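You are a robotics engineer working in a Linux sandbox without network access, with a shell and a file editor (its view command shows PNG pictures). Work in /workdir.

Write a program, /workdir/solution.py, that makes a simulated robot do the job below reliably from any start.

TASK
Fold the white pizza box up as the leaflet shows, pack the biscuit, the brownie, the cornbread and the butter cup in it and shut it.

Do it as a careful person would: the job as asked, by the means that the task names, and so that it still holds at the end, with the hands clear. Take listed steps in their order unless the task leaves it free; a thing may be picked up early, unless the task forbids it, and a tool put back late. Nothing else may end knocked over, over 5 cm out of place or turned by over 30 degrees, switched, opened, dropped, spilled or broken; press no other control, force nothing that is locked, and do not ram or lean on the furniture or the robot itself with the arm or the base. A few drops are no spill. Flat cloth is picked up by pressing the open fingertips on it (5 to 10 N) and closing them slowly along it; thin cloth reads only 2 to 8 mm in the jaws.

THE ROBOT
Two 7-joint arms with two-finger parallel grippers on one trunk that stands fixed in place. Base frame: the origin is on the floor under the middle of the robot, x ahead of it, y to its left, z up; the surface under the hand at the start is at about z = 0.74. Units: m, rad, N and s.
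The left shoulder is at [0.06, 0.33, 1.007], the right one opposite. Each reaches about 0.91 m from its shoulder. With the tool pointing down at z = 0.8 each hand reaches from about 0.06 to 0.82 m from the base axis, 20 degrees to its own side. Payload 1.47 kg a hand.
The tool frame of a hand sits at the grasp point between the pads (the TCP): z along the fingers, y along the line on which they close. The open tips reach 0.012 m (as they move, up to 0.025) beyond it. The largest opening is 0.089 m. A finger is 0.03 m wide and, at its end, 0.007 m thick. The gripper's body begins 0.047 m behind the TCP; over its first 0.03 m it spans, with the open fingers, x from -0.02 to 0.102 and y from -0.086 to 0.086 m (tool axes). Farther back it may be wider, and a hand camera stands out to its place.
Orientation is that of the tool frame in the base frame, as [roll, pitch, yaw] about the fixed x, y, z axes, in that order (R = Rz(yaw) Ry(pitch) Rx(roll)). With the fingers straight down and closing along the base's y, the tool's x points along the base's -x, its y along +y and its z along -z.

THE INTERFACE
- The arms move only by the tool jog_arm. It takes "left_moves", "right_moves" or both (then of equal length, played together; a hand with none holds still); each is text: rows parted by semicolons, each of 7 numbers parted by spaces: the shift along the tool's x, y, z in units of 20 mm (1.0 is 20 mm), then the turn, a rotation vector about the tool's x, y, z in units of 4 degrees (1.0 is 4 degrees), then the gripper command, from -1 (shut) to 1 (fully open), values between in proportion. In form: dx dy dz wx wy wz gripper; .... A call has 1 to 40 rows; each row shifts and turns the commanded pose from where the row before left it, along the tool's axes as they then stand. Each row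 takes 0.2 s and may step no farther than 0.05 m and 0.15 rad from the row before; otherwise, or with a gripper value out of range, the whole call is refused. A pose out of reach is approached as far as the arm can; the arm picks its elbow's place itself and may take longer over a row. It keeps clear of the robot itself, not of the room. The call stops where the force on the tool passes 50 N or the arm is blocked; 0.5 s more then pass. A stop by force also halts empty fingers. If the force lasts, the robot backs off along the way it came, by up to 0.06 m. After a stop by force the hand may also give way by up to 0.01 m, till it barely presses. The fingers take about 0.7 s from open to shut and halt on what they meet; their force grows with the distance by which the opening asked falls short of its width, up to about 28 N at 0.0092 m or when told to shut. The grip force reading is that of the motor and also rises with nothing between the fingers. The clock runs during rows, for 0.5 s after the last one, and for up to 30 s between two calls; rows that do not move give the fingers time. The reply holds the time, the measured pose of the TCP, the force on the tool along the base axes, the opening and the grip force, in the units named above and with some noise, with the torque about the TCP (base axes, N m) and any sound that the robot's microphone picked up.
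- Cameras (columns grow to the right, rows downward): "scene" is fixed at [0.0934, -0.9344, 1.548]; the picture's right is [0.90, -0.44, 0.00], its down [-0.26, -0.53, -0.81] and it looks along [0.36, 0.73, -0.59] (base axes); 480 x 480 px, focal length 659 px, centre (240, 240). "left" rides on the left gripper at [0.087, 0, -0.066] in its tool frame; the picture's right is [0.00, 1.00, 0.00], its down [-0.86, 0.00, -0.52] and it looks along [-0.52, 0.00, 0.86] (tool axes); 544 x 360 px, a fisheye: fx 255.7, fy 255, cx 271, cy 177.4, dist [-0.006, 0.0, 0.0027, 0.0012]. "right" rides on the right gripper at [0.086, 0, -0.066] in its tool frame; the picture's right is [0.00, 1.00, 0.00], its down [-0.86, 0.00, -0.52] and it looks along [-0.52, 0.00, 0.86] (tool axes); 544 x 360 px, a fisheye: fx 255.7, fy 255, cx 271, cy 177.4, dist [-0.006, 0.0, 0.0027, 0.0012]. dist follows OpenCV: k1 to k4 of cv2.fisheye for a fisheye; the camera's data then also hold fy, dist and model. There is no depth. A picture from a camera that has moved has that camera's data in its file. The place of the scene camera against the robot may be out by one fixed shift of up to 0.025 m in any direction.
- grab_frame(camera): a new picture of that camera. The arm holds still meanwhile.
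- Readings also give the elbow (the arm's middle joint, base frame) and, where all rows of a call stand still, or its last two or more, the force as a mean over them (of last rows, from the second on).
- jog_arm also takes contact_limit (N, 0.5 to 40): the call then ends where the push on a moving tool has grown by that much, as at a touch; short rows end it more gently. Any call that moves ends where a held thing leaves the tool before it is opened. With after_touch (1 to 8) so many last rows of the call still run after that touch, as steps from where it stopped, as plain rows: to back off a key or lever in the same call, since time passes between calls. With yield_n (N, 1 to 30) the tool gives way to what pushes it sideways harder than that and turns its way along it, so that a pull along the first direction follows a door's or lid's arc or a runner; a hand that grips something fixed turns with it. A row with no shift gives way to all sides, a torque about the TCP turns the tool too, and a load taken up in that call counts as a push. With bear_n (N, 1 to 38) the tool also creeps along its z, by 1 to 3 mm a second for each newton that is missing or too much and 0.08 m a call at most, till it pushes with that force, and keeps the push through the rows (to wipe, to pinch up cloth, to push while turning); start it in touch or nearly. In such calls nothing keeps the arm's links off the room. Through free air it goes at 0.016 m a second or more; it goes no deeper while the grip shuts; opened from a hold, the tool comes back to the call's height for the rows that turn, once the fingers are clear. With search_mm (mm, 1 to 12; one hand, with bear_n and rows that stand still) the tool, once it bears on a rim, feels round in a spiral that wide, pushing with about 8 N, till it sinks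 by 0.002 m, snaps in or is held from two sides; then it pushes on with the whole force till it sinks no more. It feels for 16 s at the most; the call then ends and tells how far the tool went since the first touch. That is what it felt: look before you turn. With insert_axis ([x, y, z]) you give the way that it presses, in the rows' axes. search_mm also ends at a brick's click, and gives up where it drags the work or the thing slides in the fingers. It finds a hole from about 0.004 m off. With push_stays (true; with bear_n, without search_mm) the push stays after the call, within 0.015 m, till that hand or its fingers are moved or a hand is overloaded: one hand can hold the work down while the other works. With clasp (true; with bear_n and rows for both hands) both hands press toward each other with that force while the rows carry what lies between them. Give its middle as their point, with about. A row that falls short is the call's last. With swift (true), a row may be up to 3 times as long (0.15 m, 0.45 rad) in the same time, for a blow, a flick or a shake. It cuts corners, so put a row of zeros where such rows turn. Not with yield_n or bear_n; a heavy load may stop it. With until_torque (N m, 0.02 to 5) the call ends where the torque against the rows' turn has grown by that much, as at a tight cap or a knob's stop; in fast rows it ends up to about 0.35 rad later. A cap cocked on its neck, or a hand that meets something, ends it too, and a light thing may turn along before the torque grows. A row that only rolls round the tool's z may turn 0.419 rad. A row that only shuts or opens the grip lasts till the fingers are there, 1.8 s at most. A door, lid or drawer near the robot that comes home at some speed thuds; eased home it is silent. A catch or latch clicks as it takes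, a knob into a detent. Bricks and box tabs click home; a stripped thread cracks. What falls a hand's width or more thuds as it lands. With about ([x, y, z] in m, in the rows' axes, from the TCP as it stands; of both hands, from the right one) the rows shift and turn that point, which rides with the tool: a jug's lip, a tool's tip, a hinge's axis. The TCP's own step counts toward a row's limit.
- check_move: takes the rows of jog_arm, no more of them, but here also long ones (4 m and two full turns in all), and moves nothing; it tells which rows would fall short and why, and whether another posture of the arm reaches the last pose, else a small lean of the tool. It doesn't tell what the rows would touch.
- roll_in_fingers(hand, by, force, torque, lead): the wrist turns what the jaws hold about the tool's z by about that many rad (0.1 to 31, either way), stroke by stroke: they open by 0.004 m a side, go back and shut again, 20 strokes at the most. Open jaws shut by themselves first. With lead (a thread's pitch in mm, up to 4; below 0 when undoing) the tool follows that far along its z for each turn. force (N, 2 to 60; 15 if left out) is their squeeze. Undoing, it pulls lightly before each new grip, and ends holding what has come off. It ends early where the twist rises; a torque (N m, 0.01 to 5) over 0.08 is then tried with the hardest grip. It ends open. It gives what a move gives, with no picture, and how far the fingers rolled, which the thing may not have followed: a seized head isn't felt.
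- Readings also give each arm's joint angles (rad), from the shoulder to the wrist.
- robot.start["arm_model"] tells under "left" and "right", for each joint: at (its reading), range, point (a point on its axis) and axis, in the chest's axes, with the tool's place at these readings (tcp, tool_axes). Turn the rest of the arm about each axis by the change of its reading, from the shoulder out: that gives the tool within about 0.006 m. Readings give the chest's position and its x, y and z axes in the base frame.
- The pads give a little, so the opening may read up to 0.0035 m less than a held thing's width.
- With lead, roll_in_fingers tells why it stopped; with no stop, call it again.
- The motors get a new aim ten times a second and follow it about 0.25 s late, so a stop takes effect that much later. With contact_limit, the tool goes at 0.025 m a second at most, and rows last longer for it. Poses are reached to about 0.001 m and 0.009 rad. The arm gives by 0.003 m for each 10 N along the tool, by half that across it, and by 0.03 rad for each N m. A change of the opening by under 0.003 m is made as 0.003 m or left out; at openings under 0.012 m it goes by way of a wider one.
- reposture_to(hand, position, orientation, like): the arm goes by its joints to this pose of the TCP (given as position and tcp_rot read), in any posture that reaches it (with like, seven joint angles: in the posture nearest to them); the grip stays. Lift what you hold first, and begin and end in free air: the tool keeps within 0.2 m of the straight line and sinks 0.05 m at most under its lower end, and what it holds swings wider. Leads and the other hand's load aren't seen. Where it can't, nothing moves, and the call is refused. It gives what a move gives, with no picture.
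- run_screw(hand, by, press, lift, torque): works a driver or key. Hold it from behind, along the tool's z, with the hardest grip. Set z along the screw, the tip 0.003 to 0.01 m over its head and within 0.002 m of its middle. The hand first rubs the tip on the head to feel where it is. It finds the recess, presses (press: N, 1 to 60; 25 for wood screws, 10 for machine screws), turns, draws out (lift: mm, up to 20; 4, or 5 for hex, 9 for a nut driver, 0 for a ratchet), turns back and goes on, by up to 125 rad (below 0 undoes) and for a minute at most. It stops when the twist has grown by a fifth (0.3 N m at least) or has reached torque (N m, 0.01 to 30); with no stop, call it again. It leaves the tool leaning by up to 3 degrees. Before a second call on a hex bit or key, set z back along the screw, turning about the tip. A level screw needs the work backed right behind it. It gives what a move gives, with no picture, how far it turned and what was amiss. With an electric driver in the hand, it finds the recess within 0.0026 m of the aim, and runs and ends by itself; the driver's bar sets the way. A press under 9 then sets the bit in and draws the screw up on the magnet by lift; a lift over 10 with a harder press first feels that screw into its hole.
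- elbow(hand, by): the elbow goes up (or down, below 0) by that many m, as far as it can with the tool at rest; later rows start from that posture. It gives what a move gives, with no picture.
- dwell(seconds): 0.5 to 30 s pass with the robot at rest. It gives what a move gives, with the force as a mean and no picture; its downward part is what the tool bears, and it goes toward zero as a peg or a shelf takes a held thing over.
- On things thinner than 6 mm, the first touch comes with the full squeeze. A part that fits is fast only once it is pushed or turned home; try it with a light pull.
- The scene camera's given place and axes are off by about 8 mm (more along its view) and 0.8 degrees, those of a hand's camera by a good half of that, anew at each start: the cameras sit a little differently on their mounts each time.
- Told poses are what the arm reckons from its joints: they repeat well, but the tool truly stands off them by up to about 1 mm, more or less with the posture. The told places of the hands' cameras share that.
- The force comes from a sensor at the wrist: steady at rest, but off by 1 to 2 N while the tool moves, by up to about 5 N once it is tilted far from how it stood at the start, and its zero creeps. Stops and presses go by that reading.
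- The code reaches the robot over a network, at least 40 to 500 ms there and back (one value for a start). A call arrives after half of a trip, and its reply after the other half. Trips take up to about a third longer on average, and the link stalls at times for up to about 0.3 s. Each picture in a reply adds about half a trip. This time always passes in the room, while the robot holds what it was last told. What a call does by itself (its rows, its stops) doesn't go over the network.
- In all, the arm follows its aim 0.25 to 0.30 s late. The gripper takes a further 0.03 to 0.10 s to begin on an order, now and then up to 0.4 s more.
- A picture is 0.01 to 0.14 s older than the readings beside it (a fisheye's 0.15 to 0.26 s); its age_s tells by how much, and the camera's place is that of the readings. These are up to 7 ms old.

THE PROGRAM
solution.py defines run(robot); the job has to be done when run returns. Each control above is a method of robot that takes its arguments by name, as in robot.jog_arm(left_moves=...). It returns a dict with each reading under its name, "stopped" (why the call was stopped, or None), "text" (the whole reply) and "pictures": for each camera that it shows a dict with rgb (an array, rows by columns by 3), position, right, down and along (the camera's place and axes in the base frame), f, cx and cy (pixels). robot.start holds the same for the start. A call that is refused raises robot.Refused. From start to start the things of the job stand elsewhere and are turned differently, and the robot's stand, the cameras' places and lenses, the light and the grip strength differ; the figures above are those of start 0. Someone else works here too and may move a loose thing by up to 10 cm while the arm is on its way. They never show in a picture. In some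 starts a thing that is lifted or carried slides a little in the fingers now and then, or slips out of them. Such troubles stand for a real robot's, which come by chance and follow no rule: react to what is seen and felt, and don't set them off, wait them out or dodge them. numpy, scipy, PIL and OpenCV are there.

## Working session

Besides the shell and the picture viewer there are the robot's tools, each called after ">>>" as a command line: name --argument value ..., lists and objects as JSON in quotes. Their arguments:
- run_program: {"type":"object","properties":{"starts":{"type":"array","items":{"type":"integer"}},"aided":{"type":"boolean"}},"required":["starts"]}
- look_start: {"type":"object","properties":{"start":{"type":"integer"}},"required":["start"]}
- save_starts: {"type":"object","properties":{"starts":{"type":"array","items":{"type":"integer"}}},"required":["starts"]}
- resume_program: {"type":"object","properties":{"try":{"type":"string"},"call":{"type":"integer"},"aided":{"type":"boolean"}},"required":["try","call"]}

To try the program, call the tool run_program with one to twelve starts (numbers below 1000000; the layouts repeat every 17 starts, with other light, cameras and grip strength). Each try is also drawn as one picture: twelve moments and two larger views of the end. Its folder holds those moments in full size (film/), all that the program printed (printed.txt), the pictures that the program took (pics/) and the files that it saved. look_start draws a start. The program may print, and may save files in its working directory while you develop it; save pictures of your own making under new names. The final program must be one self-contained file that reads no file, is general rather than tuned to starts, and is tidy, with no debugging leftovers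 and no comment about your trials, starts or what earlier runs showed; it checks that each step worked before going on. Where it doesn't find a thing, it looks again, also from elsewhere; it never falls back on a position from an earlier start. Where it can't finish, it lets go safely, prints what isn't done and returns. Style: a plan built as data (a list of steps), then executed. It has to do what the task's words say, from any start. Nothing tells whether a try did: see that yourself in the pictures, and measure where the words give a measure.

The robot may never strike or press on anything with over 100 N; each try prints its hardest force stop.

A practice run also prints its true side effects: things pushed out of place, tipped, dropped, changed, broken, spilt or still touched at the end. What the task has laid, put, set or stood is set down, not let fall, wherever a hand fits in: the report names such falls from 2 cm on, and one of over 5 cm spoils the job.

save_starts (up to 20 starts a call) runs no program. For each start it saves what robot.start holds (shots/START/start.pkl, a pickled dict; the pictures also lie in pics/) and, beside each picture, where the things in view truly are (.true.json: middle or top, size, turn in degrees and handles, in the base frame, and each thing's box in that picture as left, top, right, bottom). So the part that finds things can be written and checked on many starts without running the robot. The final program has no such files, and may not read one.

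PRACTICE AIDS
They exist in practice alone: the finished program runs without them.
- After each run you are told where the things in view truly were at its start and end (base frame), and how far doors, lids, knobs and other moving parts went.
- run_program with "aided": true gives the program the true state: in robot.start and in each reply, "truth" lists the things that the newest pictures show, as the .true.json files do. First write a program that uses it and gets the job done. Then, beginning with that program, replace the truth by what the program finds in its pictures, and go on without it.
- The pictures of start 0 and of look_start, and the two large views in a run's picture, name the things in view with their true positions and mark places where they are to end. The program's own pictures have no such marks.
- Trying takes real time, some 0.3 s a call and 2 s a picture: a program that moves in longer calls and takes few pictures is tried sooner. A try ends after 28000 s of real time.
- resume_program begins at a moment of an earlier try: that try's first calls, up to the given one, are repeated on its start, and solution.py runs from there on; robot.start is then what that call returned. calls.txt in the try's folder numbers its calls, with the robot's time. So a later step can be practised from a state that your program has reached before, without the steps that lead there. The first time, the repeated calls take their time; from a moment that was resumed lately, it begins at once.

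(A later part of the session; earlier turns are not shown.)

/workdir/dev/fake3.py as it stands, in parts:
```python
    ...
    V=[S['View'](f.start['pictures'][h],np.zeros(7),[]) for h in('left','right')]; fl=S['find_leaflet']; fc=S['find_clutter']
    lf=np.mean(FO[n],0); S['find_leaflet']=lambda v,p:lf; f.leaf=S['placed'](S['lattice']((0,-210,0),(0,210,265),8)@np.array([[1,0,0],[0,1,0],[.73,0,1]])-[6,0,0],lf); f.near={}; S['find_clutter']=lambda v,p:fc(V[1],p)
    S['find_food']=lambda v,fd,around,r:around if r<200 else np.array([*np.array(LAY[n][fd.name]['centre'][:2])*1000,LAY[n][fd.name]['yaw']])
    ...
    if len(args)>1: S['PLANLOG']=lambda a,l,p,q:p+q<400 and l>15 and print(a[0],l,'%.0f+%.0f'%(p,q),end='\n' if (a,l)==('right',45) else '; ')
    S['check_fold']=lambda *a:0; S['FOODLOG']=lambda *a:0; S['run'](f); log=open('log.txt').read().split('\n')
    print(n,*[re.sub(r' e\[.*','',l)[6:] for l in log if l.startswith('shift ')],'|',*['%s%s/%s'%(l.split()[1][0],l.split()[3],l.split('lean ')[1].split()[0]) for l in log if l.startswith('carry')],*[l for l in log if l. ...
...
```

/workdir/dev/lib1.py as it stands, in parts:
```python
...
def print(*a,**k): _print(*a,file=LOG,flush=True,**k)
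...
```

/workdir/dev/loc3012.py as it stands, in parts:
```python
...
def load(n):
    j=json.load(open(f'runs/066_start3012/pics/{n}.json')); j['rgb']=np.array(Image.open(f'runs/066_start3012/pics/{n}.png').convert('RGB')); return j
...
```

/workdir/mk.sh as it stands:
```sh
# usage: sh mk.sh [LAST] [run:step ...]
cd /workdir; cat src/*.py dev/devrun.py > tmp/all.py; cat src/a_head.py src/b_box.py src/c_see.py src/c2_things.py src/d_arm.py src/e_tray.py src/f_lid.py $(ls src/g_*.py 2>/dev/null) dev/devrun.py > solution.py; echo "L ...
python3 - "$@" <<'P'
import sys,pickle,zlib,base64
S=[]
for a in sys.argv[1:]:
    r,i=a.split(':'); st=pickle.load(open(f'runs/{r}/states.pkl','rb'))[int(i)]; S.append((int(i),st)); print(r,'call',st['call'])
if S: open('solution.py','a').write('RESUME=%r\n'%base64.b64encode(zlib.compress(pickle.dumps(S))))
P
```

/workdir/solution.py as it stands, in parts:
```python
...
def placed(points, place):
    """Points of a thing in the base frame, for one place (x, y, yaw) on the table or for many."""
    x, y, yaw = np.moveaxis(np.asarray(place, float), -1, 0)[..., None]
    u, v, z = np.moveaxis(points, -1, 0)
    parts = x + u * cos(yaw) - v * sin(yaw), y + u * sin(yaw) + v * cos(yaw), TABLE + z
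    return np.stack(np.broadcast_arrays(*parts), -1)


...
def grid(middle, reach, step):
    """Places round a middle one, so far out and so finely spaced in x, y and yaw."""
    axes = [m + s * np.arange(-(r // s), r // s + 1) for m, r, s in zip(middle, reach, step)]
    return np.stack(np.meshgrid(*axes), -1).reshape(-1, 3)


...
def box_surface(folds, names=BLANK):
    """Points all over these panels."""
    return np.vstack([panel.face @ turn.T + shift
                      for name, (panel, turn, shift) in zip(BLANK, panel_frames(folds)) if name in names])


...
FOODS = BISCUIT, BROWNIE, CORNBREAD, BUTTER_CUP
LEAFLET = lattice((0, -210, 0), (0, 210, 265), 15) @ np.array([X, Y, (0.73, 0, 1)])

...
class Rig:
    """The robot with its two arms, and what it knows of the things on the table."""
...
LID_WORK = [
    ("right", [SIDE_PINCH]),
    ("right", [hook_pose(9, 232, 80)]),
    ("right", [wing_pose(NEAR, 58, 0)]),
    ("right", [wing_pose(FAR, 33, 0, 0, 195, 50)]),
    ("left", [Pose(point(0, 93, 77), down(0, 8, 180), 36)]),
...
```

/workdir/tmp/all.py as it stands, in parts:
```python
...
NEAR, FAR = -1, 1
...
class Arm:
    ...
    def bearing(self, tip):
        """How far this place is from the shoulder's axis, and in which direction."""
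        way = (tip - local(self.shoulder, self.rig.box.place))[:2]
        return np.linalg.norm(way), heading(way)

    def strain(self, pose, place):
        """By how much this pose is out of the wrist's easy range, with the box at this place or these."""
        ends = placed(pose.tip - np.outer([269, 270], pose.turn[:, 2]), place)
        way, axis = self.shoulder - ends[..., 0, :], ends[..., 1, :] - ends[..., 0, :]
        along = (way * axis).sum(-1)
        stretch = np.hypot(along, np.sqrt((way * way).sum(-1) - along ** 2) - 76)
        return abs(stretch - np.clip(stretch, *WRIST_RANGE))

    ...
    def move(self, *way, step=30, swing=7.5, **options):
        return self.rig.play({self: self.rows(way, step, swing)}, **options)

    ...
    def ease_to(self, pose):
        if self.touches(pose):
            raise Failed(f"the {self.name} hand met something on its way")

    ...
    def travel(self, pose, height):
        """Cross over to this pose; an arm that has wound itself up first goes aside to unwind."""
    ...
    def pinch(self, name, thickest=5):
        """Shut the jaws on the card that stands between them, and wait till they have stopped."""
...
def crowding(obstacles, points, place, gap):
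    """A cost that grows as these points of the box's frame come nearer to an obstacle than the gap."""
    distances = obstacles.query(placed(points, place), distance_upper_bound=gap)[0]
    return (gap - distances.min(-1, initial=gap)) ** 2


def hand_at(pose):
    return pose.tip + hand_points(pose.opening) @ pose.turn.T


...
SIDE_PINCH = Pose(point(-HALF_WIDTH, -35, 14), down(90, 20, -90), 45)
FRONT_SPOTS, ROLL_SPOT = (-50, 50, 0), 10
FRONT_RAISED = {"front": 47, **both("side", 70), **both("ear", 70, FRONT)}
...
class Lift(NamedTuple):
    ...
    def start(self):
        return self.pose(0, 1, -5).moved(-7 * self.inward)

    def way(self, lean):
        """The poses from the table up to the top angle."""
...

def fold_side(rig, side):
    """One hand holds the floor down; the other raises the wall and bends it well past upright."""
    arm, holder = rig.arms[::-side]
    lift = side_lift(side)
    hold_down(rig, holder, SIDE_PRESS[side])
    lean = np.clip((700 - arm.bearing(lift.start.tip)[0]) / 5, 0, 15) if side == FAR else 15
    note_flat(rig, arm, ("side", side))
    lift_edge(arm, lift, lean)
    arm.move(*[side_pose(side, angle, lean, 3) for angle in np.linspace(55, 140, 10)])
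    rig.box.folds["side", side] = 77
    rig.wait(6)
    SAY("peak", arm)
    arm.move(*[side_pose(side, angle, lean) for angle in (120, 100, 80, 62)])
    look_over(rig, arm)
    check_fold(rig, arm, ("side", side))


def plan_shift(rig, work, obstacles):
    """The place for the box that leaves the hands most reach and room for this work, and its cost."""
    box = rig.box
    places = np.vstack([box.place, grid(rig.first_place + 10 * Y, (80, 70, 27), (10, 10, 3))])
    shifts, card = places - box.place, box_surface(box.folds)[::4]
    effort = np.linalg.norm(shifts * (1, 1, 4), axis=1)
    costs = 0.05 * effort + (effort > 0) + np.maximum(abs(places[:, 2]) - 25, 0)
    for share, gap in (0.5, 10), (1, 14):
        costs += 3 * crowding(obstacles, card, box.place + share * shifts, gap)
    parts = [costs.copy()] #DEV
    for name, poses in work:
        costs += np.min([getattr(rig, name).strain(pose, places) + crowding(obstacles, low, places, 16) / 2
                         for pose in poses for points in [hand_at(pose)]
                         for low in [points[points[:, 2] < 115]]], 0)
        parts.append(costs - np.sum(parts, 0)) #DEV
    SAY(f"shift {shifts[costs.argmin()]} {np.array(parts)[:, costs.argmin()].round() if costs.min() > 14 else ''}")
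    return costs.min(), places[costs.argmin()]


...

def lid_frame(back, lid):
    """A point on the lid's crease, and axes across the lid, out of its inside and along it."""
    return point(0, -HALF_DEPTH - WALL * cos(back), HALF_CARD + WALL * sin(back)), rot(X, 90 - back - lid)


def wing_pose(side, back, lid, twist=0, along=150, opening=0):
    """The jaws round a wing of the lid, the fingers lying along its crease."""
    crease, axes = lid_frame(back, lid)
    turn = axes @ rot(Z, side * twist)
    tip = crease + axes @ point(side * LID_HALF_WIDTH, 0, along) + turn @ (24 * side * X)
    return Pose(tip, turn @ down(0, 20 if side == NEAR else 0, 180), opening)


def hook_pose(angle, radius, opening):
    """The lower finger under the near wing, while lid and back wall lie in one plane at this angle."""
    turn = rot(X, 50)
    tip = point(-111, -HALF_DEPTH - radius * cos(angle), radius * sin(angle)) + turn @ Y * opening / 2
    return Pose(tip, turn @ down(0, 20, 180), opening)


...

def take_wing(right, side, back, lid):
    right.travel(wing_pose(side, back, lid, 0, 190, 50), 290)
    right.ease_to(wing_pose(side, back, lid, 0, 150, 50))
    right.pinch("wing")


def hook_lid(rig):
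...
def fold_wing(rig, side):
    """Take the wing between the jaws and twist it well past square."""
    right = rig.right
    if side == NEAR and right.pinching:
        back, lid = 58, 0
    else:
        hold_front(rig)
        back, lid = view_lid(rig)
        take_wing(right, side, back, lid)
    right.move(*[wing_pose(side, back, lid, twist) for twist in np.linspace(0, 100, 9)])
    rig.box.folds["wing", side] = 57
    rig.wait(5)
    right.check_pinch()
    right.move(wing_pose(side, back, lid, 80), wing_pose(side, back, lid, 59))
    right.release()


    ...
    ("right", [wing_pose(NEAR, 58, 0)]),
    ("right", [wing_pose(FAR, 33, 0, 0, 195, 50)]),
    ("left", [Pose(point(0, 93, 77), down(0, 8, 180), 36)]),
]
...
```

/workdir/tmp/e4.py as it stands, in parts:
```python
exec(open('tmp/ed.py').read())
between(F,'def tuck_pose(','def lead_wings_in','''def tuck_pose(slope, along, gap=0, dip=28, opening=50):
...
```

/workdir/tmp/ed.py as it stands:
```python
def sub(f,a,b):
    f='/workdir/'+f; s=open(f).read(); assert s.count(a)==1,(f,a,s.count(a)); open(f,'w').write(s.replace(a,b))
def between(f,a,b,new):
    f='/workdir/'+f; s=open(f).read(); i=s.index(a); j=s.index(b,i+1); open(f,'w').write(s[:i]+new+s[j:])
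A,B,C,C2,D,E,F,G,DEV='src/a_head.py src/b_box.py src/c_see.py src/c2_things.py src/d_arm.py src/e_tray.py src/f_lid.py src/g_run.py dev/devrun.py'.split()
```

View /workdir/tmp/v.png

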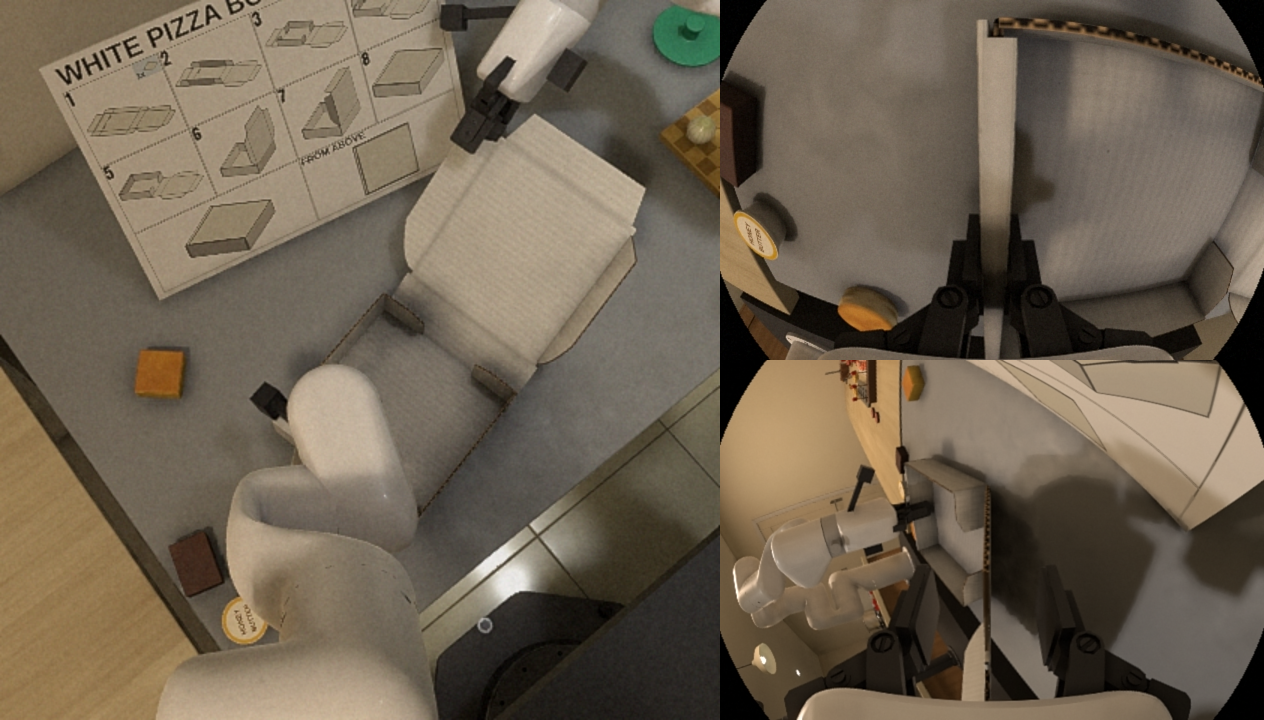

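```bash
cd /workdir && python3 - <<'P'
import json,numpy as np
np.set_printoptions(precision=1,suppress=True)
j=json.load(open('runs/063_start105/pics/254_scene.json')); print({k:v for k,v in j.items() if k!='rgb'})
def hit(px,z):
    px=np.array(px)/1.5; r=np.array(j['right'])*(px[0]-j['cx'])/j['f']+np.array(j['down'])*(px[1]-j['cy'])/j['f']+np.array(j['along']); p=np.array(j['position'])*1000
    return p+r*(z-p[2])/r[2]
a=hit((160,298),740); b=hit((466,167),740); c=hit((40,68),1005)
print(a,b,c,np.linalg.norm(a-b),c-a,np.linalg.norm(c-a))
P
```

```text
{'position': [0.2733, 0.1919, 1.774], 'right': [-0.6058, -0.7956, 0.0], 'down': [-0.758, 0.5772, -0.3038], 'along': [0.2417, -0.1841, -0.9527], 'f': 623.3, 'cx': 240.0, 'cy': 240.0, 'age_s': 0.023}
[740.7 134.  740. ] [ 656.1 -265.2  740. ] [ 888.1  109.4 1005. ] 408.1217443517508 [147.4 -24.7 265. ] 304.21797359794726
```

```bash
cd /workdir/tmp && cat > ../dev/slope.py <<'P'
import pickle,glob,numpy as np,sys
S={}; exec(open('/workdir/solution.py').read(),S)
for d in ['067_start3012','055_start25','056_start28','056_start29','055_start19','063_start105']:
    rec=pickle.load(open(f'/workdir/runs/{d}/rec.pkl','rb')); r=rec[0]
    if r['step']: continue
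    V=[S['View'](p,m,h) for p,m,h in zip(r['pics'],r['mounts'],r['hands'])]
    for sl in (.4,.45,.5,.55,.6,.73):
        S['LEAFLET']=S['lattice']((0,-210,0),(0,210,265),15)@np.array([[1,0,0],[0,1,0],[sl,0,1]])
        print(d,sl,S['find_leaflet'](V,r['got']),'%.2f'%S['DBG'][0])
P
python3 ../dev/slope.py
```

```text
067_start3012 0.4 [723.  -69.9 -10.5] 4.18
067_start3012 0.45 [723.  -69.9 -11.5] 4.32
067_start3012 0.5 [723.  -69.9 -11.5] 4.38
067_start3012 0.55 [723.  -69.9 -11.5] 4.26
067_start3012 0.6 [723.  -69.9 -11.5] 4.08
067_start3012 0.73 [723.  -77.9 -11.5] 3.70
055_start25 0.4 [ 707.4 -242.7   -7. ] 4.37
055_start25 0.45 [ 707.4 -246.7   -7. ] 4.41
055_start25 0.5 [ 707.4 -242.7   -8. ] 4.42
055_start25 0.55 [ 707.4 -242.7   -8. ] 4.17
055_start25 0.6 [ 707.4 -252.7   -8. ] 4.09
055_start25 0.73 [ 707.4 -250.7   -8.5] 3.67
056_start28 0.4 [754.3 -98.1  -2.5] 4.60
056_start28 0.45 [754.3 -96.1  -2.5] 4.65
056_start28 0.5 [754.3 -96.1  -2.5] 4.66
056_start28 0.55 [ 751.3 -100.1   -2.5] 4.49
056_start28 0.6 [754.3 -98.1  -2.5] 4.14
056_start28 0.73 [754.3 -90.1  -2.5] 3.70
056_start29 0.4 [ 673.3 -222.9   -5.5] 4.85
056_start29 0.45 [ 673.3 -222.9   -5.5] 5.01
056_start29 0.5 [ 673.3 -222.9   -5.5] 5.15
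056_start29 0.55 [ 673.3 -222.9   -5.5] 4.92
056_start29 0.6 [ 673.3 -222.9   -6. ] 4.70
056_start29 0.73 [ 670.3 -238.9   -5. ] 4.16
055_start19 0.4 [ 821.  -332.8   -4.5] 4.09
055_start19 0.45 [ 821.  -332.8   -4.5] 4.24
055_start19 0.5 [ 821.  -332.8   -4.5] 4.36
055_start19 0.55 [ 821.  -332.8   -4.5] 4.10
055_start19 0.6 [ 821.  -336.8   -4.5] 3.87
055_start19 0.73 [ 821.  -344.8   -4.5] 3.48
063_start105 0.4 [726.7 -70.1 -11.5] 4.58
063_start105 0.45 [726.7 -70.1 -11.5] 4.65
063_start105 0.5 [726.7 -70.1 -11.5] 4.61
063_start105 0.55 [726.7 -74.1 -11.5] 4.30
063_start105 0.6 [723.7 -82.1 -10.5] 4.24
063_start105 0.73 [723.7 -82.1 -11.5] 3.83
```

```bash
cd /workdir && python3 - <<'P'
exec(open('tmp/ed.py').read())
sub(C2,"(0.73, 0, 1)","(0.47, 0, 1)")
P
sh mk.sh; cd tmp; cat > ../dev/slope.py <<'P'
import pickle,glob,numpy as np,sys,os
S={}; exec(open('/workdir/solution.py').read(),S)
FO={}
for d in sorted(glob.glob('/workdir/runs/*'))[::-1]:
    n=int(d.split('start')[1])%17
    if len(FO.get(n,[]))>1 or not os.path.exists(d+'/rec.pkl'): continue
    rec=pickle.load(open(d+'/rec.pkl','rb'))
    if not rec or rec[0].get('step',1) or 'hands' not in rec[0]: continue
    r=rec[0]
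    V=[S['View'](p,m,h) for p,m,h in zip(r['pics'],r['mounts'],r['hands'])]
    p=S['find_leaflet'](V,r['got']); FO.setdefault(n,[]).append(p); print(n,d[-14:],p,'%.2f'%S['DBG'][0])
old=pickle.load(open('/workdir/dev/leaf2.pkl','rb'))
print(set(range(17))-set(FO))
pickle.dump((old[0],{**old[1],**FO}),open('/workdir/dev/leaf2.pkl','wb'))
P
python3 ../dev/slope.py | sort -n | awk '{printf "%s%s",$0,(NR%2?" | ":"\n")}'; cd ..; sed -i "s/\[.73,0,1\]/[.47,0,1]/; s/^tot={}/tot={}; code=code.replace(\"'log.txt'\",\"'log%d.txt'\"%os.getpid())/; s/log=open('log.txt')/log=open('log%d.txt'%os.getpid())/" dev/fake3.py; rm tmp/f3_*; for l in "[3,0,8,2]" "[11,16,12,6]"; do V=b python3 dev/fake3.py "$l" > tmp/f3_$l.txt 2>&1 & done; wait; cat tmp/f3_*
```

```text
0 uns/053_start0 [749.5 -81.8  -1.5] 4.29 | 0 uns/054_start0 [749.2 -77.8  -2.5] 4.37
set() | 1 ns/056_start18 [ 795.3 -270.3   -6. ] 3.69
1 uns/052_start1 [ 795.  -274.1   -6. ] 3.17 | 2 ns/055_start19 [ 821.  -332.8   -4.5] 4.34
2 uns/054_start2 [ 821.2 -331.9   -4.5] 4.31 | 3 /067_start3012 [723.  -69.9 -11.5] 4.32
3 s/063_start105 [726.7 -70.1 -11.5] 4.66 | 4 ns/055_start21 [ 916.7 -188.2   -1. ] 3.21
5 ns/055_start22 [ 801.2 -193.9   -1. ] 4.05 | 6 ns/056_start23 [ 774.8 -228.5   -4.5] 4.80
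6 uns/053_start6 [ 774.8 -232.1   -4.5] 4.47 | 7 ns/056_start24 [ 756.7 -188.6   -9.5] 4.51
7 uns/054_start7 [ 757.4 -188.2   -9.5] 4.54 | 8 ns/055_start25 [ 707.4 -242.7   -8. ] 4.47
8 s/063_start110 [ 710.9 -240.1   -8. ] 4.17 | 9 ns/056_start26 [ 810.1 -275.2   -6. ] 4.13
10 ns/056_start27 [ 867.9 -151.1    2. ] 3.93 | 11 ns/054_start11 [754.8 -99.5  -2.5] 4.67
11 ns/056_start28 [754.3 -96.1  -2.5] 4.69 | 12 ns/051_start12 [ 672.5 -219.2   -5.5] 5.11
12 ns/056_start29 [ 673.3 -222.9   -5.5] 5.12 | 13 ns/056_start30 [ 842.6 -252.4   -7. ] 4.35
14 ns/056_start31 [ 833.2 -204.    -3.5] 3.13 | 15 ns/056_start32 [ 841.1 -176.1    3.5] 4.00
16 ns/056_start33 [ 786.1 -219.3   -8.5] 4.88 | 11 [-20. 0. 12.] [90. 10. 15.] | l1/0 r4/0 l18/10 r16/0
    leaflet 4 fold_side:1116>lift_edge:1084 1 right cam 0 47
    leaflet 7 fold_ear:1208 8 left cam 0 94
16 [-50. -20. 3.] [20. 0. 9.] | l1/0 l10/10 r18/10 l35/20
    leaflet 4 fold_side:1116>lift_edge:1075 12 right cam 0 70
    leaflet 4 fold_side:1116>lift_edge:1084 6 right cam 0 47
12 [-10. 10. 21.] [0. 20. 3.] | r2/0 r5/0 r15/0 l16/0
    leaflet 4 fold_side:1116>lift_edge:1084 6 right cam 0 47
    leaflet 15 fold_wing:1421>take_wing:1373>travel:696 0 right cam 8 179
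    leaflet 15 fold_wing:1421>take_wing:1374 0 right cam 6 164
    leaflet 15 fold_wing:1421>take_wing:1375>pinch:737 0 right cam 6 164
    leaflet 15 fold_wing:1421>take_wing:1375>pinch:740 0 right cam 6 164
    leaflet 15 fold_wing:1422 0 right cam 0 171
6 [-30. -10. 0.] [-10. 10. -6.] | l0/0 r3/0 r15/0 r15/0
    leaflet 4 fold_side:1116>lift_edge:1073 11 right cam 0 70
    leaflet 4 fold_side:1116>lift_edge:1075 10 right cam 0 70
    leaflet 4 fold_side:1116>lift_edge:1084 1 right cam 0 47
time 777
survey:970  q7 168(#16)
fold_wing:1422  q7 147(#12)
lower_lid:1670  wrist 643(#11) q7 174(#12)
3 [10. -10. 3.] [-10. 0. 3.] | r1/0 l4/0 l16/0 l15/0
    leaflet 4 fold_side:1116>lift_edge:1072 12 right cam 0 70
    leaflet 4 fold_side:1116>lift_edge:1073 10 right cam 0 70
    leaflet 4 fold_side:1116>lift_edge:1075 10 right cam 0 70
    leaflet 15 fold_wing:1421>take_wing:1373>travel:696 0 right cam 1 195
    leaflet 15 fold_wing:1421>take_wing:1374 0 right cam 6 171
    leaflet 15 fold_wing:1421>take_wing:1375>pinch:737 0 right cam 18 156
    leaflet 15 fold_wing:1421>take_wing:1375>pinch:740 0 right cam 16 156
    leaflet 15 fold_wing:1422 0 right cam 2 179
0 [-30. 0. 0.] [30. 0. 9.] | l0/0 l5/0 l110/10 l15/0
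    leaflet 19 pack:1583>carry:1555>reach_for:1541>travel:696 5 left cam 0 171
    leaflet 19 pack:1583>carry:1555>reach_for:1545 2 left body 0 78
    leaflet 19 pack:1583>carry:1559>grip_gently:1525 2 left body 0 78
    leaflet 19 pack:1583>carry:1559>grip_gently:1526 3 left body 0 86
    leaflet 19 pack:1583>carry:1560>set_down:760>travel:696 6 left cam 0 164
8 [40. 30. -6.] [9. 0. 0. 0. 5. 1. 0. 0. 0. 0.] [40. 20. 30.] | l0/0 r46/0 l16/0 r16/0
    leaflet 4 fold_side:1116>lift_edge:1073 11 right cam 0 70
    leaflet 4 fold_side:1116>lift_edge:1075 11 right cam 0 70
    leaflet 4 fold_side:1116>lift_edge:1084 0 right cam 1 47
    leaflet 7 fold_ear:1208 10 left cam 0 94
    leaflet 15 fold_wing:1421>take_wing:1373>travel:696 12 right cam 0 179
    leaflet 15 fold_wing:1421>take_wing:1374 0 right cam 1 156
    leaflet 15 fold_wing:1421>take_wing:1375>pinch:737 0 right cam 4 148
    leaflet 15 fold_wing:1421>take_wing:1375>pinch:740 0 right cam 4 148
    leaflet 15 fold_wing:1422 0 right cam 1 156
    leaflet 19 pack:1583>carry:1555>reach_for:1545 12 left cam 0 70
2 [-80. -50. -3.] [6. 0. 0. 0. 0. 0. 119. 0. 0. 59.] [-80. -50. -3.] [6. 0. 0. 0. 0. 0. 119. 0. 0. 59.] [-80. 40. 24.] [-50. 50. -12.] [14. 0. 0. 0. 0. 2. 102. 0. 0. 21.] [-80. -50. -3.] [6. 0. 0. 0. 0. 0. 119. 0. 0. 59.] [-80. 40. 24.] [0. 10. -9.] | r44/20 l0/0 r34/30 r19/10 l65/38
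time 837
survey:970  ikerr 907(#2) q7 177(#2)
roll_front:1287  wrist 636(#2)
fold_wing:1422  q7 141(#8)
lower_lid:1670  ikerr 907(#3) q7 208(#3)
```

```bash
cd /workdir && python3 - <<'P'
exec(open('tmp/ed.py').read())
sub(E,'''        costs += np.min([getattr(rig, name).strain(pose, places) + crowding(obstacles, low, places, 16) / 2
                         for pose in poses for points in [hand_at(pose)]
                         for low in [points[points[:, 2] < 115]]], 0)''','''        costs += np.min([getattr(rig, name).strain(pose, places) + crowding(obstacles, low, places, 16) / 2
                         for pose in poses for points in [hand_at(pose)]
                         for low in [points[(pose.tip - points) @ pose.turn[:, 2] < 115]]], 0)''')
sub(G,'''    ("right", [wing_pose(FAR, 33, 0, 0, 195, 50)]),''','''    ("right", [wing_pose(FAR, 33, 0, 0, 195, 50)]),
    ("right", [wing_pose(FAR, 30, 0)]),''')
sub(E,'''    lean = np.clip((700 - arm.bearing(lift.start.tip)[0]) / 5, 0, 15) if side == FAR else 15
''','''    lean = far_lean(rig, lift) if side == FAR else 15
''')
sub(E,'''def fold_side(rig, side):''','''def far_lean(rig, lift):
    """How far the right hand can lean out over the far side, for its reach and for the room there."""
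    most, obstacles = np.clip((700 - rig.right.bearing(lift.start.tip)[0]) / 5, 0, 15), rig.obstacles()
    return min(np.linspace(most, 0, 6), key=lambda lean: max(
        crowding(obstacles, hand_at(pose), rig.box.place, 12) for pose in lift.way(lean)))


def fold_side(rig, side):''')
P
sh mk.sh; rm tmp/f3_*; time (for l in "[3,0,8,2]" "[11,16,12,6]"; do V=c python3 dev/fake3.py "$l" > tmp/f3_$l.txt 2>&1 & done; wait); cat tmp/f3_*
```

```text
11 [-20. 0. 12.] [90. 10. 15.] | l1/0 r4/0 l18/10 r16/0
    leaflet 4 fold_side:1123>lift_edge:1084 9 right cam 0 55
    leaflet 7 fold_ear:1215 8 left cam 0 94
16 [-50. -20. 3.] [20. 0. 9.] | l1/0 l10/10 r18/10 l35/20
    leaflet 4 fold_side:1123>lift_edge:1075 12 right cam 0 70
    leaflet 4 fold_side:1123>lift_edge:1084 6 right cam 0 47
12 [-10. 10. 21.] [-40. 60. 6.] [5. 2. 0. 23. 0. 3. 0.] | r1/0 r5/0 r15/0 l16/0
    leaflet 4 fold_side:1123>lift_edge:1084 9 right cam 0 47
6 [-30. -10. 0.] [-10. 10. -6.] | l0/0 r3/0 r15/0 r15/0
    leaflet 4 fold_side:1123>lift_edge:1073 11 right cam 0 70
    leaflet 4 fold_side:1123>lift_edge:1075 10 right cam 0 70
    leaflet 4 fold_side:1123>lift_edge:1084 10 right cam 0 55
time 776
survey:970  q7 168(#16)
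fold_wing:1429  q7 148(#12)
fold_wing:1433  q7 141(#12)
lower_lid:1677  ikerr 907(#12) wrist 643(#11) q7 178(#12)
lower_lid:1678  q7 140(#12)
3 [10. -10. 3.] [-90. 50. 15.] | r2/0 l4/0 l16/0 r16/0
    leaflet 4 fold_side:1123>lift_edge:1072 12 right cam 0 70
    leaflet 4 fold_side:1123>lift_edge:1073 10 right cam 0 70
    leaflet 4 fold_side:1123>lift_edge:1075 10 right cam 0 70
0 [-30. 0. 0.] [30. 0. 9.] | l0/0 l5/0 l110/10 l15/0
    leaflet 19 pack:1590>carry:1562>reach_for:1548>travel:696 5 left cam 0 171
    leaflet 19 pack:1590>carry:1562>reach_for:1552 2 left body 0 78
    leaflet 19 pack:1590>carry:1566>grip_gently:1532 2 left body 0 78
    leaflet 19 pack:1590>carry:1566>grip_gently:1533 3 left body 0 86
    leaflet 19 pack:1590>carry:1567>set_down:760>travel:696 6 left cam 0 164
8 [40. 30. -6.] [9. 0. 0. 0. 5. 1. 0. 0. 0. 0.] [-30. -30. 33.] | l0/0 r45/0 l16/0 r16/0
    leaflet 4 fold_side:1123>lift_edge:1073 11 right cam 0 70
    leaflet 4 fold_side:1123>lift_edge:1075 11 right cam 0 70
    leaflet 4 fold_side:1123>lift_edge:1084 10 right cam 0 62
    leaflet 7 fold_ear:1215 10 left cam 0 94
    leaflet 19 pack:1590>carry:1562>reach_for:1552 12 left cam 0 70
2 [-80. -50. -3.] [6. 0. 0. 0. 0. 0. 119. 0. 0. 59.] [-80. -50. -3.] [6. 0. 0. 0. 0. 0. 119. 0. 0. 59.] [-80. 40. 24.] [-50. 50. -12.] [14. 0. 0. 0. 0. 2. 102. 0. 0. 21.] [-80. -50. -3.] [6. 0. 0. 0. 0. 0. 119. 0. 0. 59.] [-80. 40. 24.] [0. 10. -9.] | r44/20 l0/0 r34/30 r19/10 l65/38
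time 837
survey:970  ikerr 907(#2) q7 177(#2)
roll_front:1294  wrist 636(#2)
fold_wing:1429  q7 148(#8)
fold_wing:1433  q7 141(#8)
lower_lid:1677  ikerr 907(#3) q7 180(#3)
real	3m8.556s
user	3m35.847s
sys	0m3.392s
```

```bash
cd /workdir/tmp && cat > ../dev/shiftmap.py <<'P'
import pickle,glob,numpy as np,sys,json
S={}; exec(open('/workdir/solution.py').read(),S); globals().update({k:v for k,v in S.items() if k[:2]!='__'})
j=json.load(open('/workdir/runs/063_start105/pics/254_scene.json'))
def hit(px,z):
    px=np.array(px)/1.5; r=np.array(j['right'])*(px[0]-j['cx'])/j['f']+np.array(j['down'])*(px[1]-j['cy'])/j['f']+np.array(j['along']); p=np.array(j['position'])*1000
    return p+r*(z-p[2])/r[2]
print('edge',hit((720,350),740),hit((430,570),740))
for d in ['067_start3012','056_start29','055_start25']:
    n=int(d.split('start')[1])%17
    st=pickle.load(open(f'/workdir/runs/{d}/states.pkl','rb'))[12]
    class R: start=pickle.load(open(f'/workdir/shots/{n}/start.pkl','rb'))
    rig=Rig(R); rig.box.place,rig.box.folds,rig.foods=st['place'],st['folds'],st['foods']; vars(rig).update(st['rig'])
    lf=np.mean(pickle.load(open('/workdir/dev/leaf2.pkl','rb'))[1][n],0); rig.fixtures[:len(LEAFLET)]=placed(LEAFLET,lf)
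    ob=rig.obstacles(); box=rig.box
    places=grid(rig.first_place+10*Y,(80,70,27),(10,10,3)); sh=places-box.place; card=box_surface(box.folds)[::4]; eff=np.linalg.norm(sh*(1,1,4),axis=1)
    parts=[.05*eff+np.maximum(abs(places[:,2])-25,0),sum(3*crowding(ob,card,box.place+s*sh,g) for s,g in((.5,10),(1,14)))]
    for name,(pose,) in LID_WORK:
        pts=hand_at(pose); low=pts[(pose.tip-pts)@pose.turn[:,2]<115]
        parts+=[getattr(rig,name).strain(pose,places),crowding(ob,low,places,16)/2]
    parts=np.array(parts); c=parts.sum(0); print(d,box.place)
    for x in np.unique(places[:,0])[:11]:
        i=np.flatnonzero(places[:,0]==x); i=i[c[i].argmin()]; print(places[i],round(c[i]),parts[:,i].round().astype(int))
P
python3 ../dev/shiftmap.py
```

```text
edge [ 291.3 -348.9  740. ] [299.7  76.4 740. ]
067_start3012 [475.4   9.2   6.5]
[400.   60.1  25.5] 10 [6 0 0 0 0 0 0 0 0 1 0 3 0 0]
[410.   60.1  22.5] 13 [5 0 0 0 0 0 6 0 0 0 0 2 0 0]
[420.   70.1  19.5] 21 [ 5  0  0  0  0  0 16  0  0  0  0  0  0  0]
[430.   70.1  16.5] 30 [ 4  0  0  0  0  0 25  0  0  0  0  0  0  0]
[440.   70.1  13.5] 38 [ 4  0  0  0  0  0 34  0  0  0  0  0  0  0]
[450.  -19.9  10.5] 38 [ 2  0  0  0  0  0 36  0  0  0  0  0  0  0]
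[460.   -9.9  10.5] 31 [ 1  0  0  0  0  0 29  0  0  0  0  0  0  0]
[470.   -9.9  10.5] 28 [ 1  0  0  0  0  0 20  0  0  0  0  6  0  0]
[480.  -19.9   7.5] 31 [ 1  0  0  0  0  1 28  0  0  0  0  0  0  0]
[490.   -9.9   7.5] 23 [ 1  0  0  0  0  0 21  0  0  0  0  0  0  0]
[500.   -9.9   7.5] 18 [ 2  0  0  0  0  0 12  0  0  0  0  4  0  0]
056_start29 [ 438.9 -119.2   13.4]
[362.3 -70.9  19.5] 73 [ 5  0 40  0  0  0 28  0  0  0  0  0  0  0]
[372.3 -70.9  19.5] 56 [ 4  0 31  0  0  0 21  0  0  0  0  0  0  0]
[382.3 -70.9  19.5] 40 [ 4  0 22  0  0  0 14  0  0  0  0  0  0  0]
[392.3 -40.9  19.5] 35 [ 5  0  0  0  0  0 20  0  0  0  0 11  0  0]
[402.3 -40.9  16.5] 36 [ 4  0  0  0  0  0 30  0  0  0  0  1  0  0]
[412.3 -70.9  13.5] 38 [ 3  0  6  0  0  0 29  0  0  0  0  0  0  0]
[422.3 -70.9  10.5] 45 [ 3  0  2  0  0  0 40  0  0  0  0  0  0  0]
[432.3 -70.9  10.5] 46 [ 3  0  0  0  0  0 32  0  0  0  0 11  0  0]
[442.3 -70.9   7.5] 47 [ 3  0  0  0  0  0 43  0  0  0  0  0  0  0]
[452.3 -80.9   4.5] 53 [ 3  0  0  0  0  0 50  0  0  0  0  0  0  0]
[462.3 -60.9   4.5] 60 [ 4  0  0  0  0  0 50  0  0  0  0  6  0  0]
055_start25 [ 506.2 -148.2  -20.9]
[ 375.4 -138.7    2.9] 160 [ 8  0 82  0  0  0 70  0  0  0  0  0  0  0]
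[ 385.4 -168.7    2.9] 132 [ 8  0 78  0  0  1 45  0  0  0  0  0  0  0]
[ 395.4 -168.7    2.9] 117 [ 7  0 68  0  0  0 41  0  0  0  0  0  0  0]
[ 405.4 -178.7    2.9] 96 [ 7  0 59  0  0  0 30  0  0  0  0  0  0  0]
[ 415.4 -178.7    2.9] 81 [ 7  0 49  0  0  0 25  0  0  0  0  0  0  0]
[ 425.4 -178.7    2.9] 66 [ 6  0 39  0  0  0 20  0  0  0  0  0  0  0]
[ 435.4 -178.7    2.9] 51 [ 6  0 29  0  0  0 15  0  0  0  0  0  0  0]
[ 445.4 -178.7    2.9] 49 [ 6  0 19  0  0 14 10  0  0  0  0  0  0  0]
[ 455.4 -128.7    2.9] 42 [ 5  0  2  0  0  0 34  0  0  0  0  0  0  0]
[ 465.4 -128.7    2.9] 33 [ 5  0  0  0  0  0 28  0  0  0  0  0  0  0]
[ 475.4 -128.7    2.9] 26 [ 5  0  0  0  0  0 21  0  0  0  0  0  0  0]
```

```bash
cd /workdir && python3 - <<'P'
exec(open('tmp/ed.py').read())
sub(G,'''    ("right", [wing_pose(FAR, 33, 0, 0, 195, 50)]),
    ("right", [wing_pose(FAR, 30, 0)]),''','''    *[("right", [pose]) for pose in wing_approach(FAR, 33, 0)],''')
sub(F,'''def take_wing(right, side, back, lid):
    right.travel(wing_pose(side, back, lid, 0, 190, 50), 290)
    right.ease_to(wing_pose(side, back, lid, 0, 150, 50))
    right.pinch("wing")
''','''def take_wing(right, side, back, lid):
    beyond, astride = wing_approach(side, back, lid)
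    right.travel(beyond, 290)
    right.ease_to(astride)
    right.pinch("wing")
''')
sub(F,'''def hook_pose(angle''','''def wing_approach(side, back, lid):
    """The open jaws beyond the end of a wing, and astride it."""
    twist = FIRST_TWIST[side]
    return [wing_pose(side, back, lid, twist, along, 50 + 0.6 * twist) for along in (190, 150)]


def hook_pose(angle''')
sub(F,'''def lid_frame(back, lid):''','''FIRST_TWIST = {NEAR: 0, FAR: 35}    # a twisted hand keeps its camera away from the leaflet


def lid_frame(back, lid):''')
sub(F,"for twist in np.linspace(0, 100, 9)])","for twist in np.linspace(FIRST_TWIST[side], 100, 9)])")
sub(F,"""    right.move(*[wing_pose(side, back, lid, twist) for twist in np.linspace(FIRST_TWIST[side], 100, 9)])""","""    right.move(*[wing_pose(side, back, lid, twist) for twist in np.linspace(FIRST_TWIST[side], 100, 9)])""")
P
sh mk.sh; cd tmp; sed -i 's/\[:11\]/[2:]/' ../dev/shiftmap.py; python3 ../dev/shiftmap.py
```

```text
edge [ 291.3 -348.9  740. ] [299.7  76.4 740. ]
067_start3012 [475.4   9.2   6.5]
[420.   10.1  22.5] 4 [4 0 0 0 0 0 0 0 0 0 0 0 0 0]
[430.   -9.9  19.5] 4 [4 0 0 0 0 0 0 0 0 0 0 0 0 0]
[440.   10.1  19.5] 3 [3 0 0 0 0 0 0 0 0 0 0 0 0 0]
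[450.   -9.9  16.5] 3 [3 0 0 0 0 0 0 0 0 0 0 0 0 0]
[460.   10.1  16.5] 2 [2 0 0 0 0 0 0 0 0 0 0 0 0 0]
[470.   -9.9  13.5] 3 [2 0 0 0 0 0 1 0 0 0 0 0 0 0]
[480.   20.1  13.5] 2 [2 0 0 0 0 0 0 0 0 0 0 0 0 0]
[490.   -9.9  10.5] 4 [1 0 0 0 0 0 3 0 0 0 0 0 0 0]
[500.   70.1  10.5] 3 [3 0 0 0 0 0 0 0 0 0 0 0 0 0]
[510.   90.1   7.5] 5 [4 0 0 0 0 0 0 0 0 0 0 0 0 0]
[520.   90.1   7.5] 5 [5 0 0 0 0 0 0 0 0 0 0 0 0 0]
[530.   80.1   4.5] 4 [4 0 0 0 0 0 0 0 0 0 0 0 0 0]
[540.  100.1   4.5] 11 [6 4 0 0 0 0 0 0 0 1 0 1 0 0]
[550.   80.1   1.5] 10 [5 0 0 0 5 0 0 0 0 0 0 0 0 0]
[560.   60.1  -1.5] 26 [ 5  0  0  0 17  0  4  0  0  0  0  0  0  0]
056_start29 [ 438.9 -119.2   13.4]
[382.3 -70.9  19.5] 40 [ 4  0 22  0  0  0 14  0  0  0  0  0  0  0]
[392.3 -70.9  19.5] 23 [ 4  0 12  0  0  0  7  0  0  0  0  0  0  0]
[402.3 -70.9  19.5] 6 [3 0 3 0 0 0 0 0 0 0 0 0 0 0]
[412.3 -70.9  19.5] 3 [3 0 0 0 0 0 0 0 0 0 0 0 0 0]
[422.3 -70.9  19.5] 3 [3 0 0 0 0 0 0 0 0 0 0 0 0 0]
[432.3 -70.9  16.5] 3 [3 0 0 0 0 0 0 0 0 0 0 0 0 0]
[442.3 -40.9  16.5] 5 [4 0 0 0 0 0 0 0 0 1 0 0 0 0]
[452.3 -70.9  13.5] 3 [3 0 0 0 0 0 0 0 0 0 0 0 0 0]
[462.3 -70.9  10.5] 12 [3 0 0 0 0 0 9 0 0 0 0 0 0 0]
[472.3 -50.9  10.5] 13 [4 0 0 0 0 0 8 0 0 0 0 1 0 0]
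[482.3 -70.9   7.5] 15 [ 3  0  0  0  0  0 12  0  0  0  0  0  0  0]
[492.3 -80.9   4.5] 23 [ 4  0  0  0  0  0 19  0  0  0  0  0  0  0]
[502.3 -50.9   4.5] 28 [ 5  2  0  0  0  0 20  0  0  0  0  0  0  0]
[512.3 -80.9   1.5] 27 [ 5  0  0  0  0  0 22  0  0  0  0  0  0  0]
[522.3 -90.9  -1.5] 34 [ 5  0  0  0  0  0 29  0  0  0  0  0  0  0]
055_start25 [ 506.2 -148.2  -20.9]
[ 395.4 -168.7    2.9] 117 [ 7  0 68  0  0  0 41  0  0  0  0  0  0  0]
[ 405.4 -178.7    2.9] 96 [ 7  0 59  0  0  0 30  0  0  0  0  0  0  0]
[ 415.4 -178.7    2.9] 81 [ 7  0 49  0  0  0 25  0  0  0  0  0  0  0]
[ 425.4 -178.7    2.9] 66 [ 6  0 39  0  0  0 20  0  0  0  0  0  0  0]
[ 435.4 -178.7    2.9] 51 [ 6  0 29  0  0  0 15  0  0  0  0  0  0  0]
[ 445.4 -178.7    2.9] 49 [ 6  0 19  0  0 14 10  0  0  0  0  0  0  0]
[ 455.4 -128.7    2.9] 42 [ 5  0  2  0  0  0 34  0  0  0  0  0  0  0]
[ 465.4 -128.7    2.9] 33 [ 5  0  0  0  0  0 28  0  0  0  0  0  0  0]
[ 475.4 -128.7    2.9] 26 [ 5  0  0  0  0  0 21  0  0  0  0  0  0  0]
[ 485.4 -128.7    2.9] 18 [ 5  0  0  0  0  0 13  0  0  0  0  0  0  0]
[ 495.4 -128.7    2.9] 11 [5 0 0 0 0 0 6 0 0 0 0 0 0 0]
[ 505.4 -128.7    2.9] 5 [5 0 0 0 0 0 0 0 0 0 0 0 0 0]
[ 515.4 -128.7    2.9] 5 [5 0 0 0 0 0 0 0 0 0 0 0 0 0]
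[ 525.4 -138.7   -0.1] 5 [4 0 0 0 0 1 0 0 0 0 0 0 0 0]
[ 535.4 -128.7   -0.1] 5 [5 0 0 0 0 0 0 0 0 0 0 0 0 0]
```

```bash
cd /workdir && python3 - <<'P'
exec(open('tmp/ed.py').read())
sub(E,'''    for share, gap in (0.5, 10), (1, 14):''','''    costs += 0.2 * np.maximum(NEAREST_PLACE - places[:, 0], 0)
    for share, gap in (0.5, 10), (1, 14):''')
sub(E,'''FRONT_SPOTS, ROLL_SPOT =''','''NEAREST_PLACE = 440     # a box that is drawn nearer to the robot comes close to the table's edge
FRONT_SPOTS, ROLL_SPOT =''')
P
sh mk.sh; rm tmp/f3_*; time (for l in "[3,0,8,2,1,5,9,13]" "[11,16,12,6,4,7,10,14,15]"; do V=d python3 dev/fake3.py "$l" > tmp/f3_$l.txt 2>&1 & done; wait); cat tmp/f3_* | grep -v "lift_edge:107"
```

```text
11 [-20. 0. 12.] [90. 10. 15.] | l1/0 r4/0 l18/10 r16/0
    leaflet 4 fold_side:1124>lift_edge:1085 9 right cam 0 55
    leaflet 7 fold_ear:1217 8 left cam 0 94
16 [-50. -20. 3.] [20. 0. 9.] | l1/0 l10/10 r18/10 l35/20
    leaflet 4 fold_side:1124>lift_edge:1085 6 right cam 0 47
12 [-10. 10. 21.] [20. 20. 0.] | r2/0 r5/0 r15/0 l15/0
    leaflet 4 fold_side:1124>lift_edge:1085 9 right cam 0 47
6 [-30. -10. 0.] [-10. 20. -3.] | l0/0 r3/0 r15/0 r15/0
    leaflet 4 fold_side:1124>lift_edge:1085 10 right cam 0 55
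4 [-70. 0. 0.] [-10. 10. -12.] | l0/0 r9/10 l28/20 l204/45
7 [-30. 20. 3.] [0. 10. -6.] | l0/0 r5/0 l15/0 l29/20
    leaflet 4 fold_side:1124>lift_edge:1085 10 right cam 0 55
10 [-50. -20. -9.] [0. 0. 3.] | l0/0 r5/0 l16/0 l45/30
14 [10. 0. 9.] [0. 0. 6.] | l0/0 r4/0 r15/0 r19/10
15 [-40. -20. 0.] [-20. 10. -12.] | l0/0 r7/10 r15/0 r29/20
time 782
survey:970  ikerr 907(#7) q7 176(#7)
fold_side:1124  wrist 637(#4)
roll_front:1296  wrist 636(#15)
fold_wing:1441  q7 146(#14)
pack:1602  wrist 637(#4)
lower_lid:1689  ikerr 907(#12) wrist 643(#11) q7 176(#12)
3 [10. -10. 3.] [-10. 10. 3.] | r1/0 l4/0 l16/0 l15/0
0 [-30. 0. 0.] [30. 0. 9.] | l0/0 l5/0 l110/10 l15/0
    leaflet 19 pack:1602>carry:1574>reach_for:1560>travel:696 5 left cam 0 171
    leaflet 19 pack:1602>carry:1574>reach_for:1564 2 left body 0 78
    leaflet 19 pack:1602>carry:1578>grip_gently:1544 2 left body 0 78
    leaflet 19 pack:1602>carry:1578>grip_gently:1545 3 left body 0 86
    leaflet 19 pack:1602>carry:1579>set_down:760>travel:696 6 left cam 0 164
8 [40. 30. -6.] [9. 0. 0. 0. 5. 1. 0. 0. 0. 0.] [40. 20. 30.] | l0/0 r46/0 l16/0 r16/0
    leaflet 4 fold_side:1124>lift_edge:1085 10 right cam 0 62
    leaflet 7 fold_ear:1217 10 left cam 0 94
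    leaflet 19 pack:1602>carry:1574>reach_for:1564 12 left cam 0 70
2 [-80. -50. -3.] [6. 0. 0. 0. 0. 0. 119. 0. 0. 59.] [-80. -50. -3.] [6. 0. 0. 0. 0. 0. 119. 0. 0. 59.] [-80. 40. 24.] [-50. 50. -12.] [14. 0. 0. 0. 0. 2. 102. 0. 0. 21.] [-80. -50. -3.] [6. 0. 0. 0. 0. 0. 119. 0. 0. 59.] [-80. 40. 24.] [0. 0. -9.] | r44/20 l0/0 r34/30 r19/10 l68/38
1 [0. 0. 0.] [-20. 20. -12.] | l0/0 r5/0 r18/10 l29/20
5 [-20. 20. 3.] [10. -10. 12.] | l0/0 r8/10 l111/45 l16/10
    leaflet 19 pack:1602>carry:1579>set_down:760>travel:696 5 left fing 0 94
9 [-30. 20. 6.] [0. 0. -3.] | l0/0 r5/0 r28/20 l63/38
13 [-50. -40. 9.] [0. 0. 0.] | l0/0 r8/10 l29/20 l46/30
time 790
survey:970  ikerr 907(#2) q7 177(#2)
roll_front:1296  wrist 636(#2)
fold_wing:1441  q7 145(#1)
lower_lid:1689  ikerr 907(#3) q7 214(#3)
real	3m55.126s
user	6m0.678s
sys	0m5.667s
```

```bash
cd /workdir && tail -20 /tmp/bash_jobs.1000/41b279f4a919/stdout | cut -c1-200; sh mk.sh 99 067_start3012:22; sed -n 1689p solution.py
```

```text
061_start27 prior err [4.6 2.1] -1.6 90.5 68.5
067_start3012 prior err [6.2 1.5] -1.4 90.5 68.7
066_3012 [ 0.4 13.8  0.1] 0.35 [0.  1.3 0. ] 0.40
054_start0 [0.3 2.  0.2] 0.59 [0.3 0.2 0.2] 0.60
055_start19 [0.6 2.3 0.6] 0.48 [0.6 1.1 0.6] 0.50
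055_start21 [0.8 2.1 0.2] 0.52 [1.  0.8 0.3] 0.52
055_start22 [0.3 2.5 0.1] 0.49 [0.3 1.3 0.1] 0.47
055_start25 [0.2 2.8 0.5] 0.53 [0.3 1.5 0.5] 0.50
055_start37 [ 1.2 13.5  0.5] 0.41 [1.2 1.4 0.4] 0.48
056_start18 [0.8 2.2 0.3] 0.49 [0.1 1.  0.3] 0.42
056_start24 [0.6 1.5 0.7] 0.50 [0.7 0.3 0.7] 0.45
056_start26 [0.5 3.4 0.1] 0.52 [0.5 2.1 0.2] 0.47
056_start28 [0.3 2.7 0.2] 0.50 [0.3 1.5 0.3] 0.50
056_start29 [0.2 2.7 0.1] 0.53 [0.1 1.3 0. ] 0.51
056_start30 [0.6 1.7 0.3] 0.50 [0.6 0.5 0.2] 0.46
056_start31 [1.6 2.2 0.1] 0.53 [1.7 1.  0.1] 0.53
056_start32 [0.2 1.8 0.5] 0.54 [0.  0.5 0.5] 0.50
056_start33 [0.2 2.9 0. ] 0.44 [0.3 1.7 0.1] 0.48
061_start27 [1.2 2.2 0.3] 0.53 [1.3 1.  0.2] 0.46
067_start3012 [ 0.1 14.2  0.3] 0.32 [0.1 1.5 0.2] 0.35
067_start3012 call 353
        lead_wings_in(rig)
```

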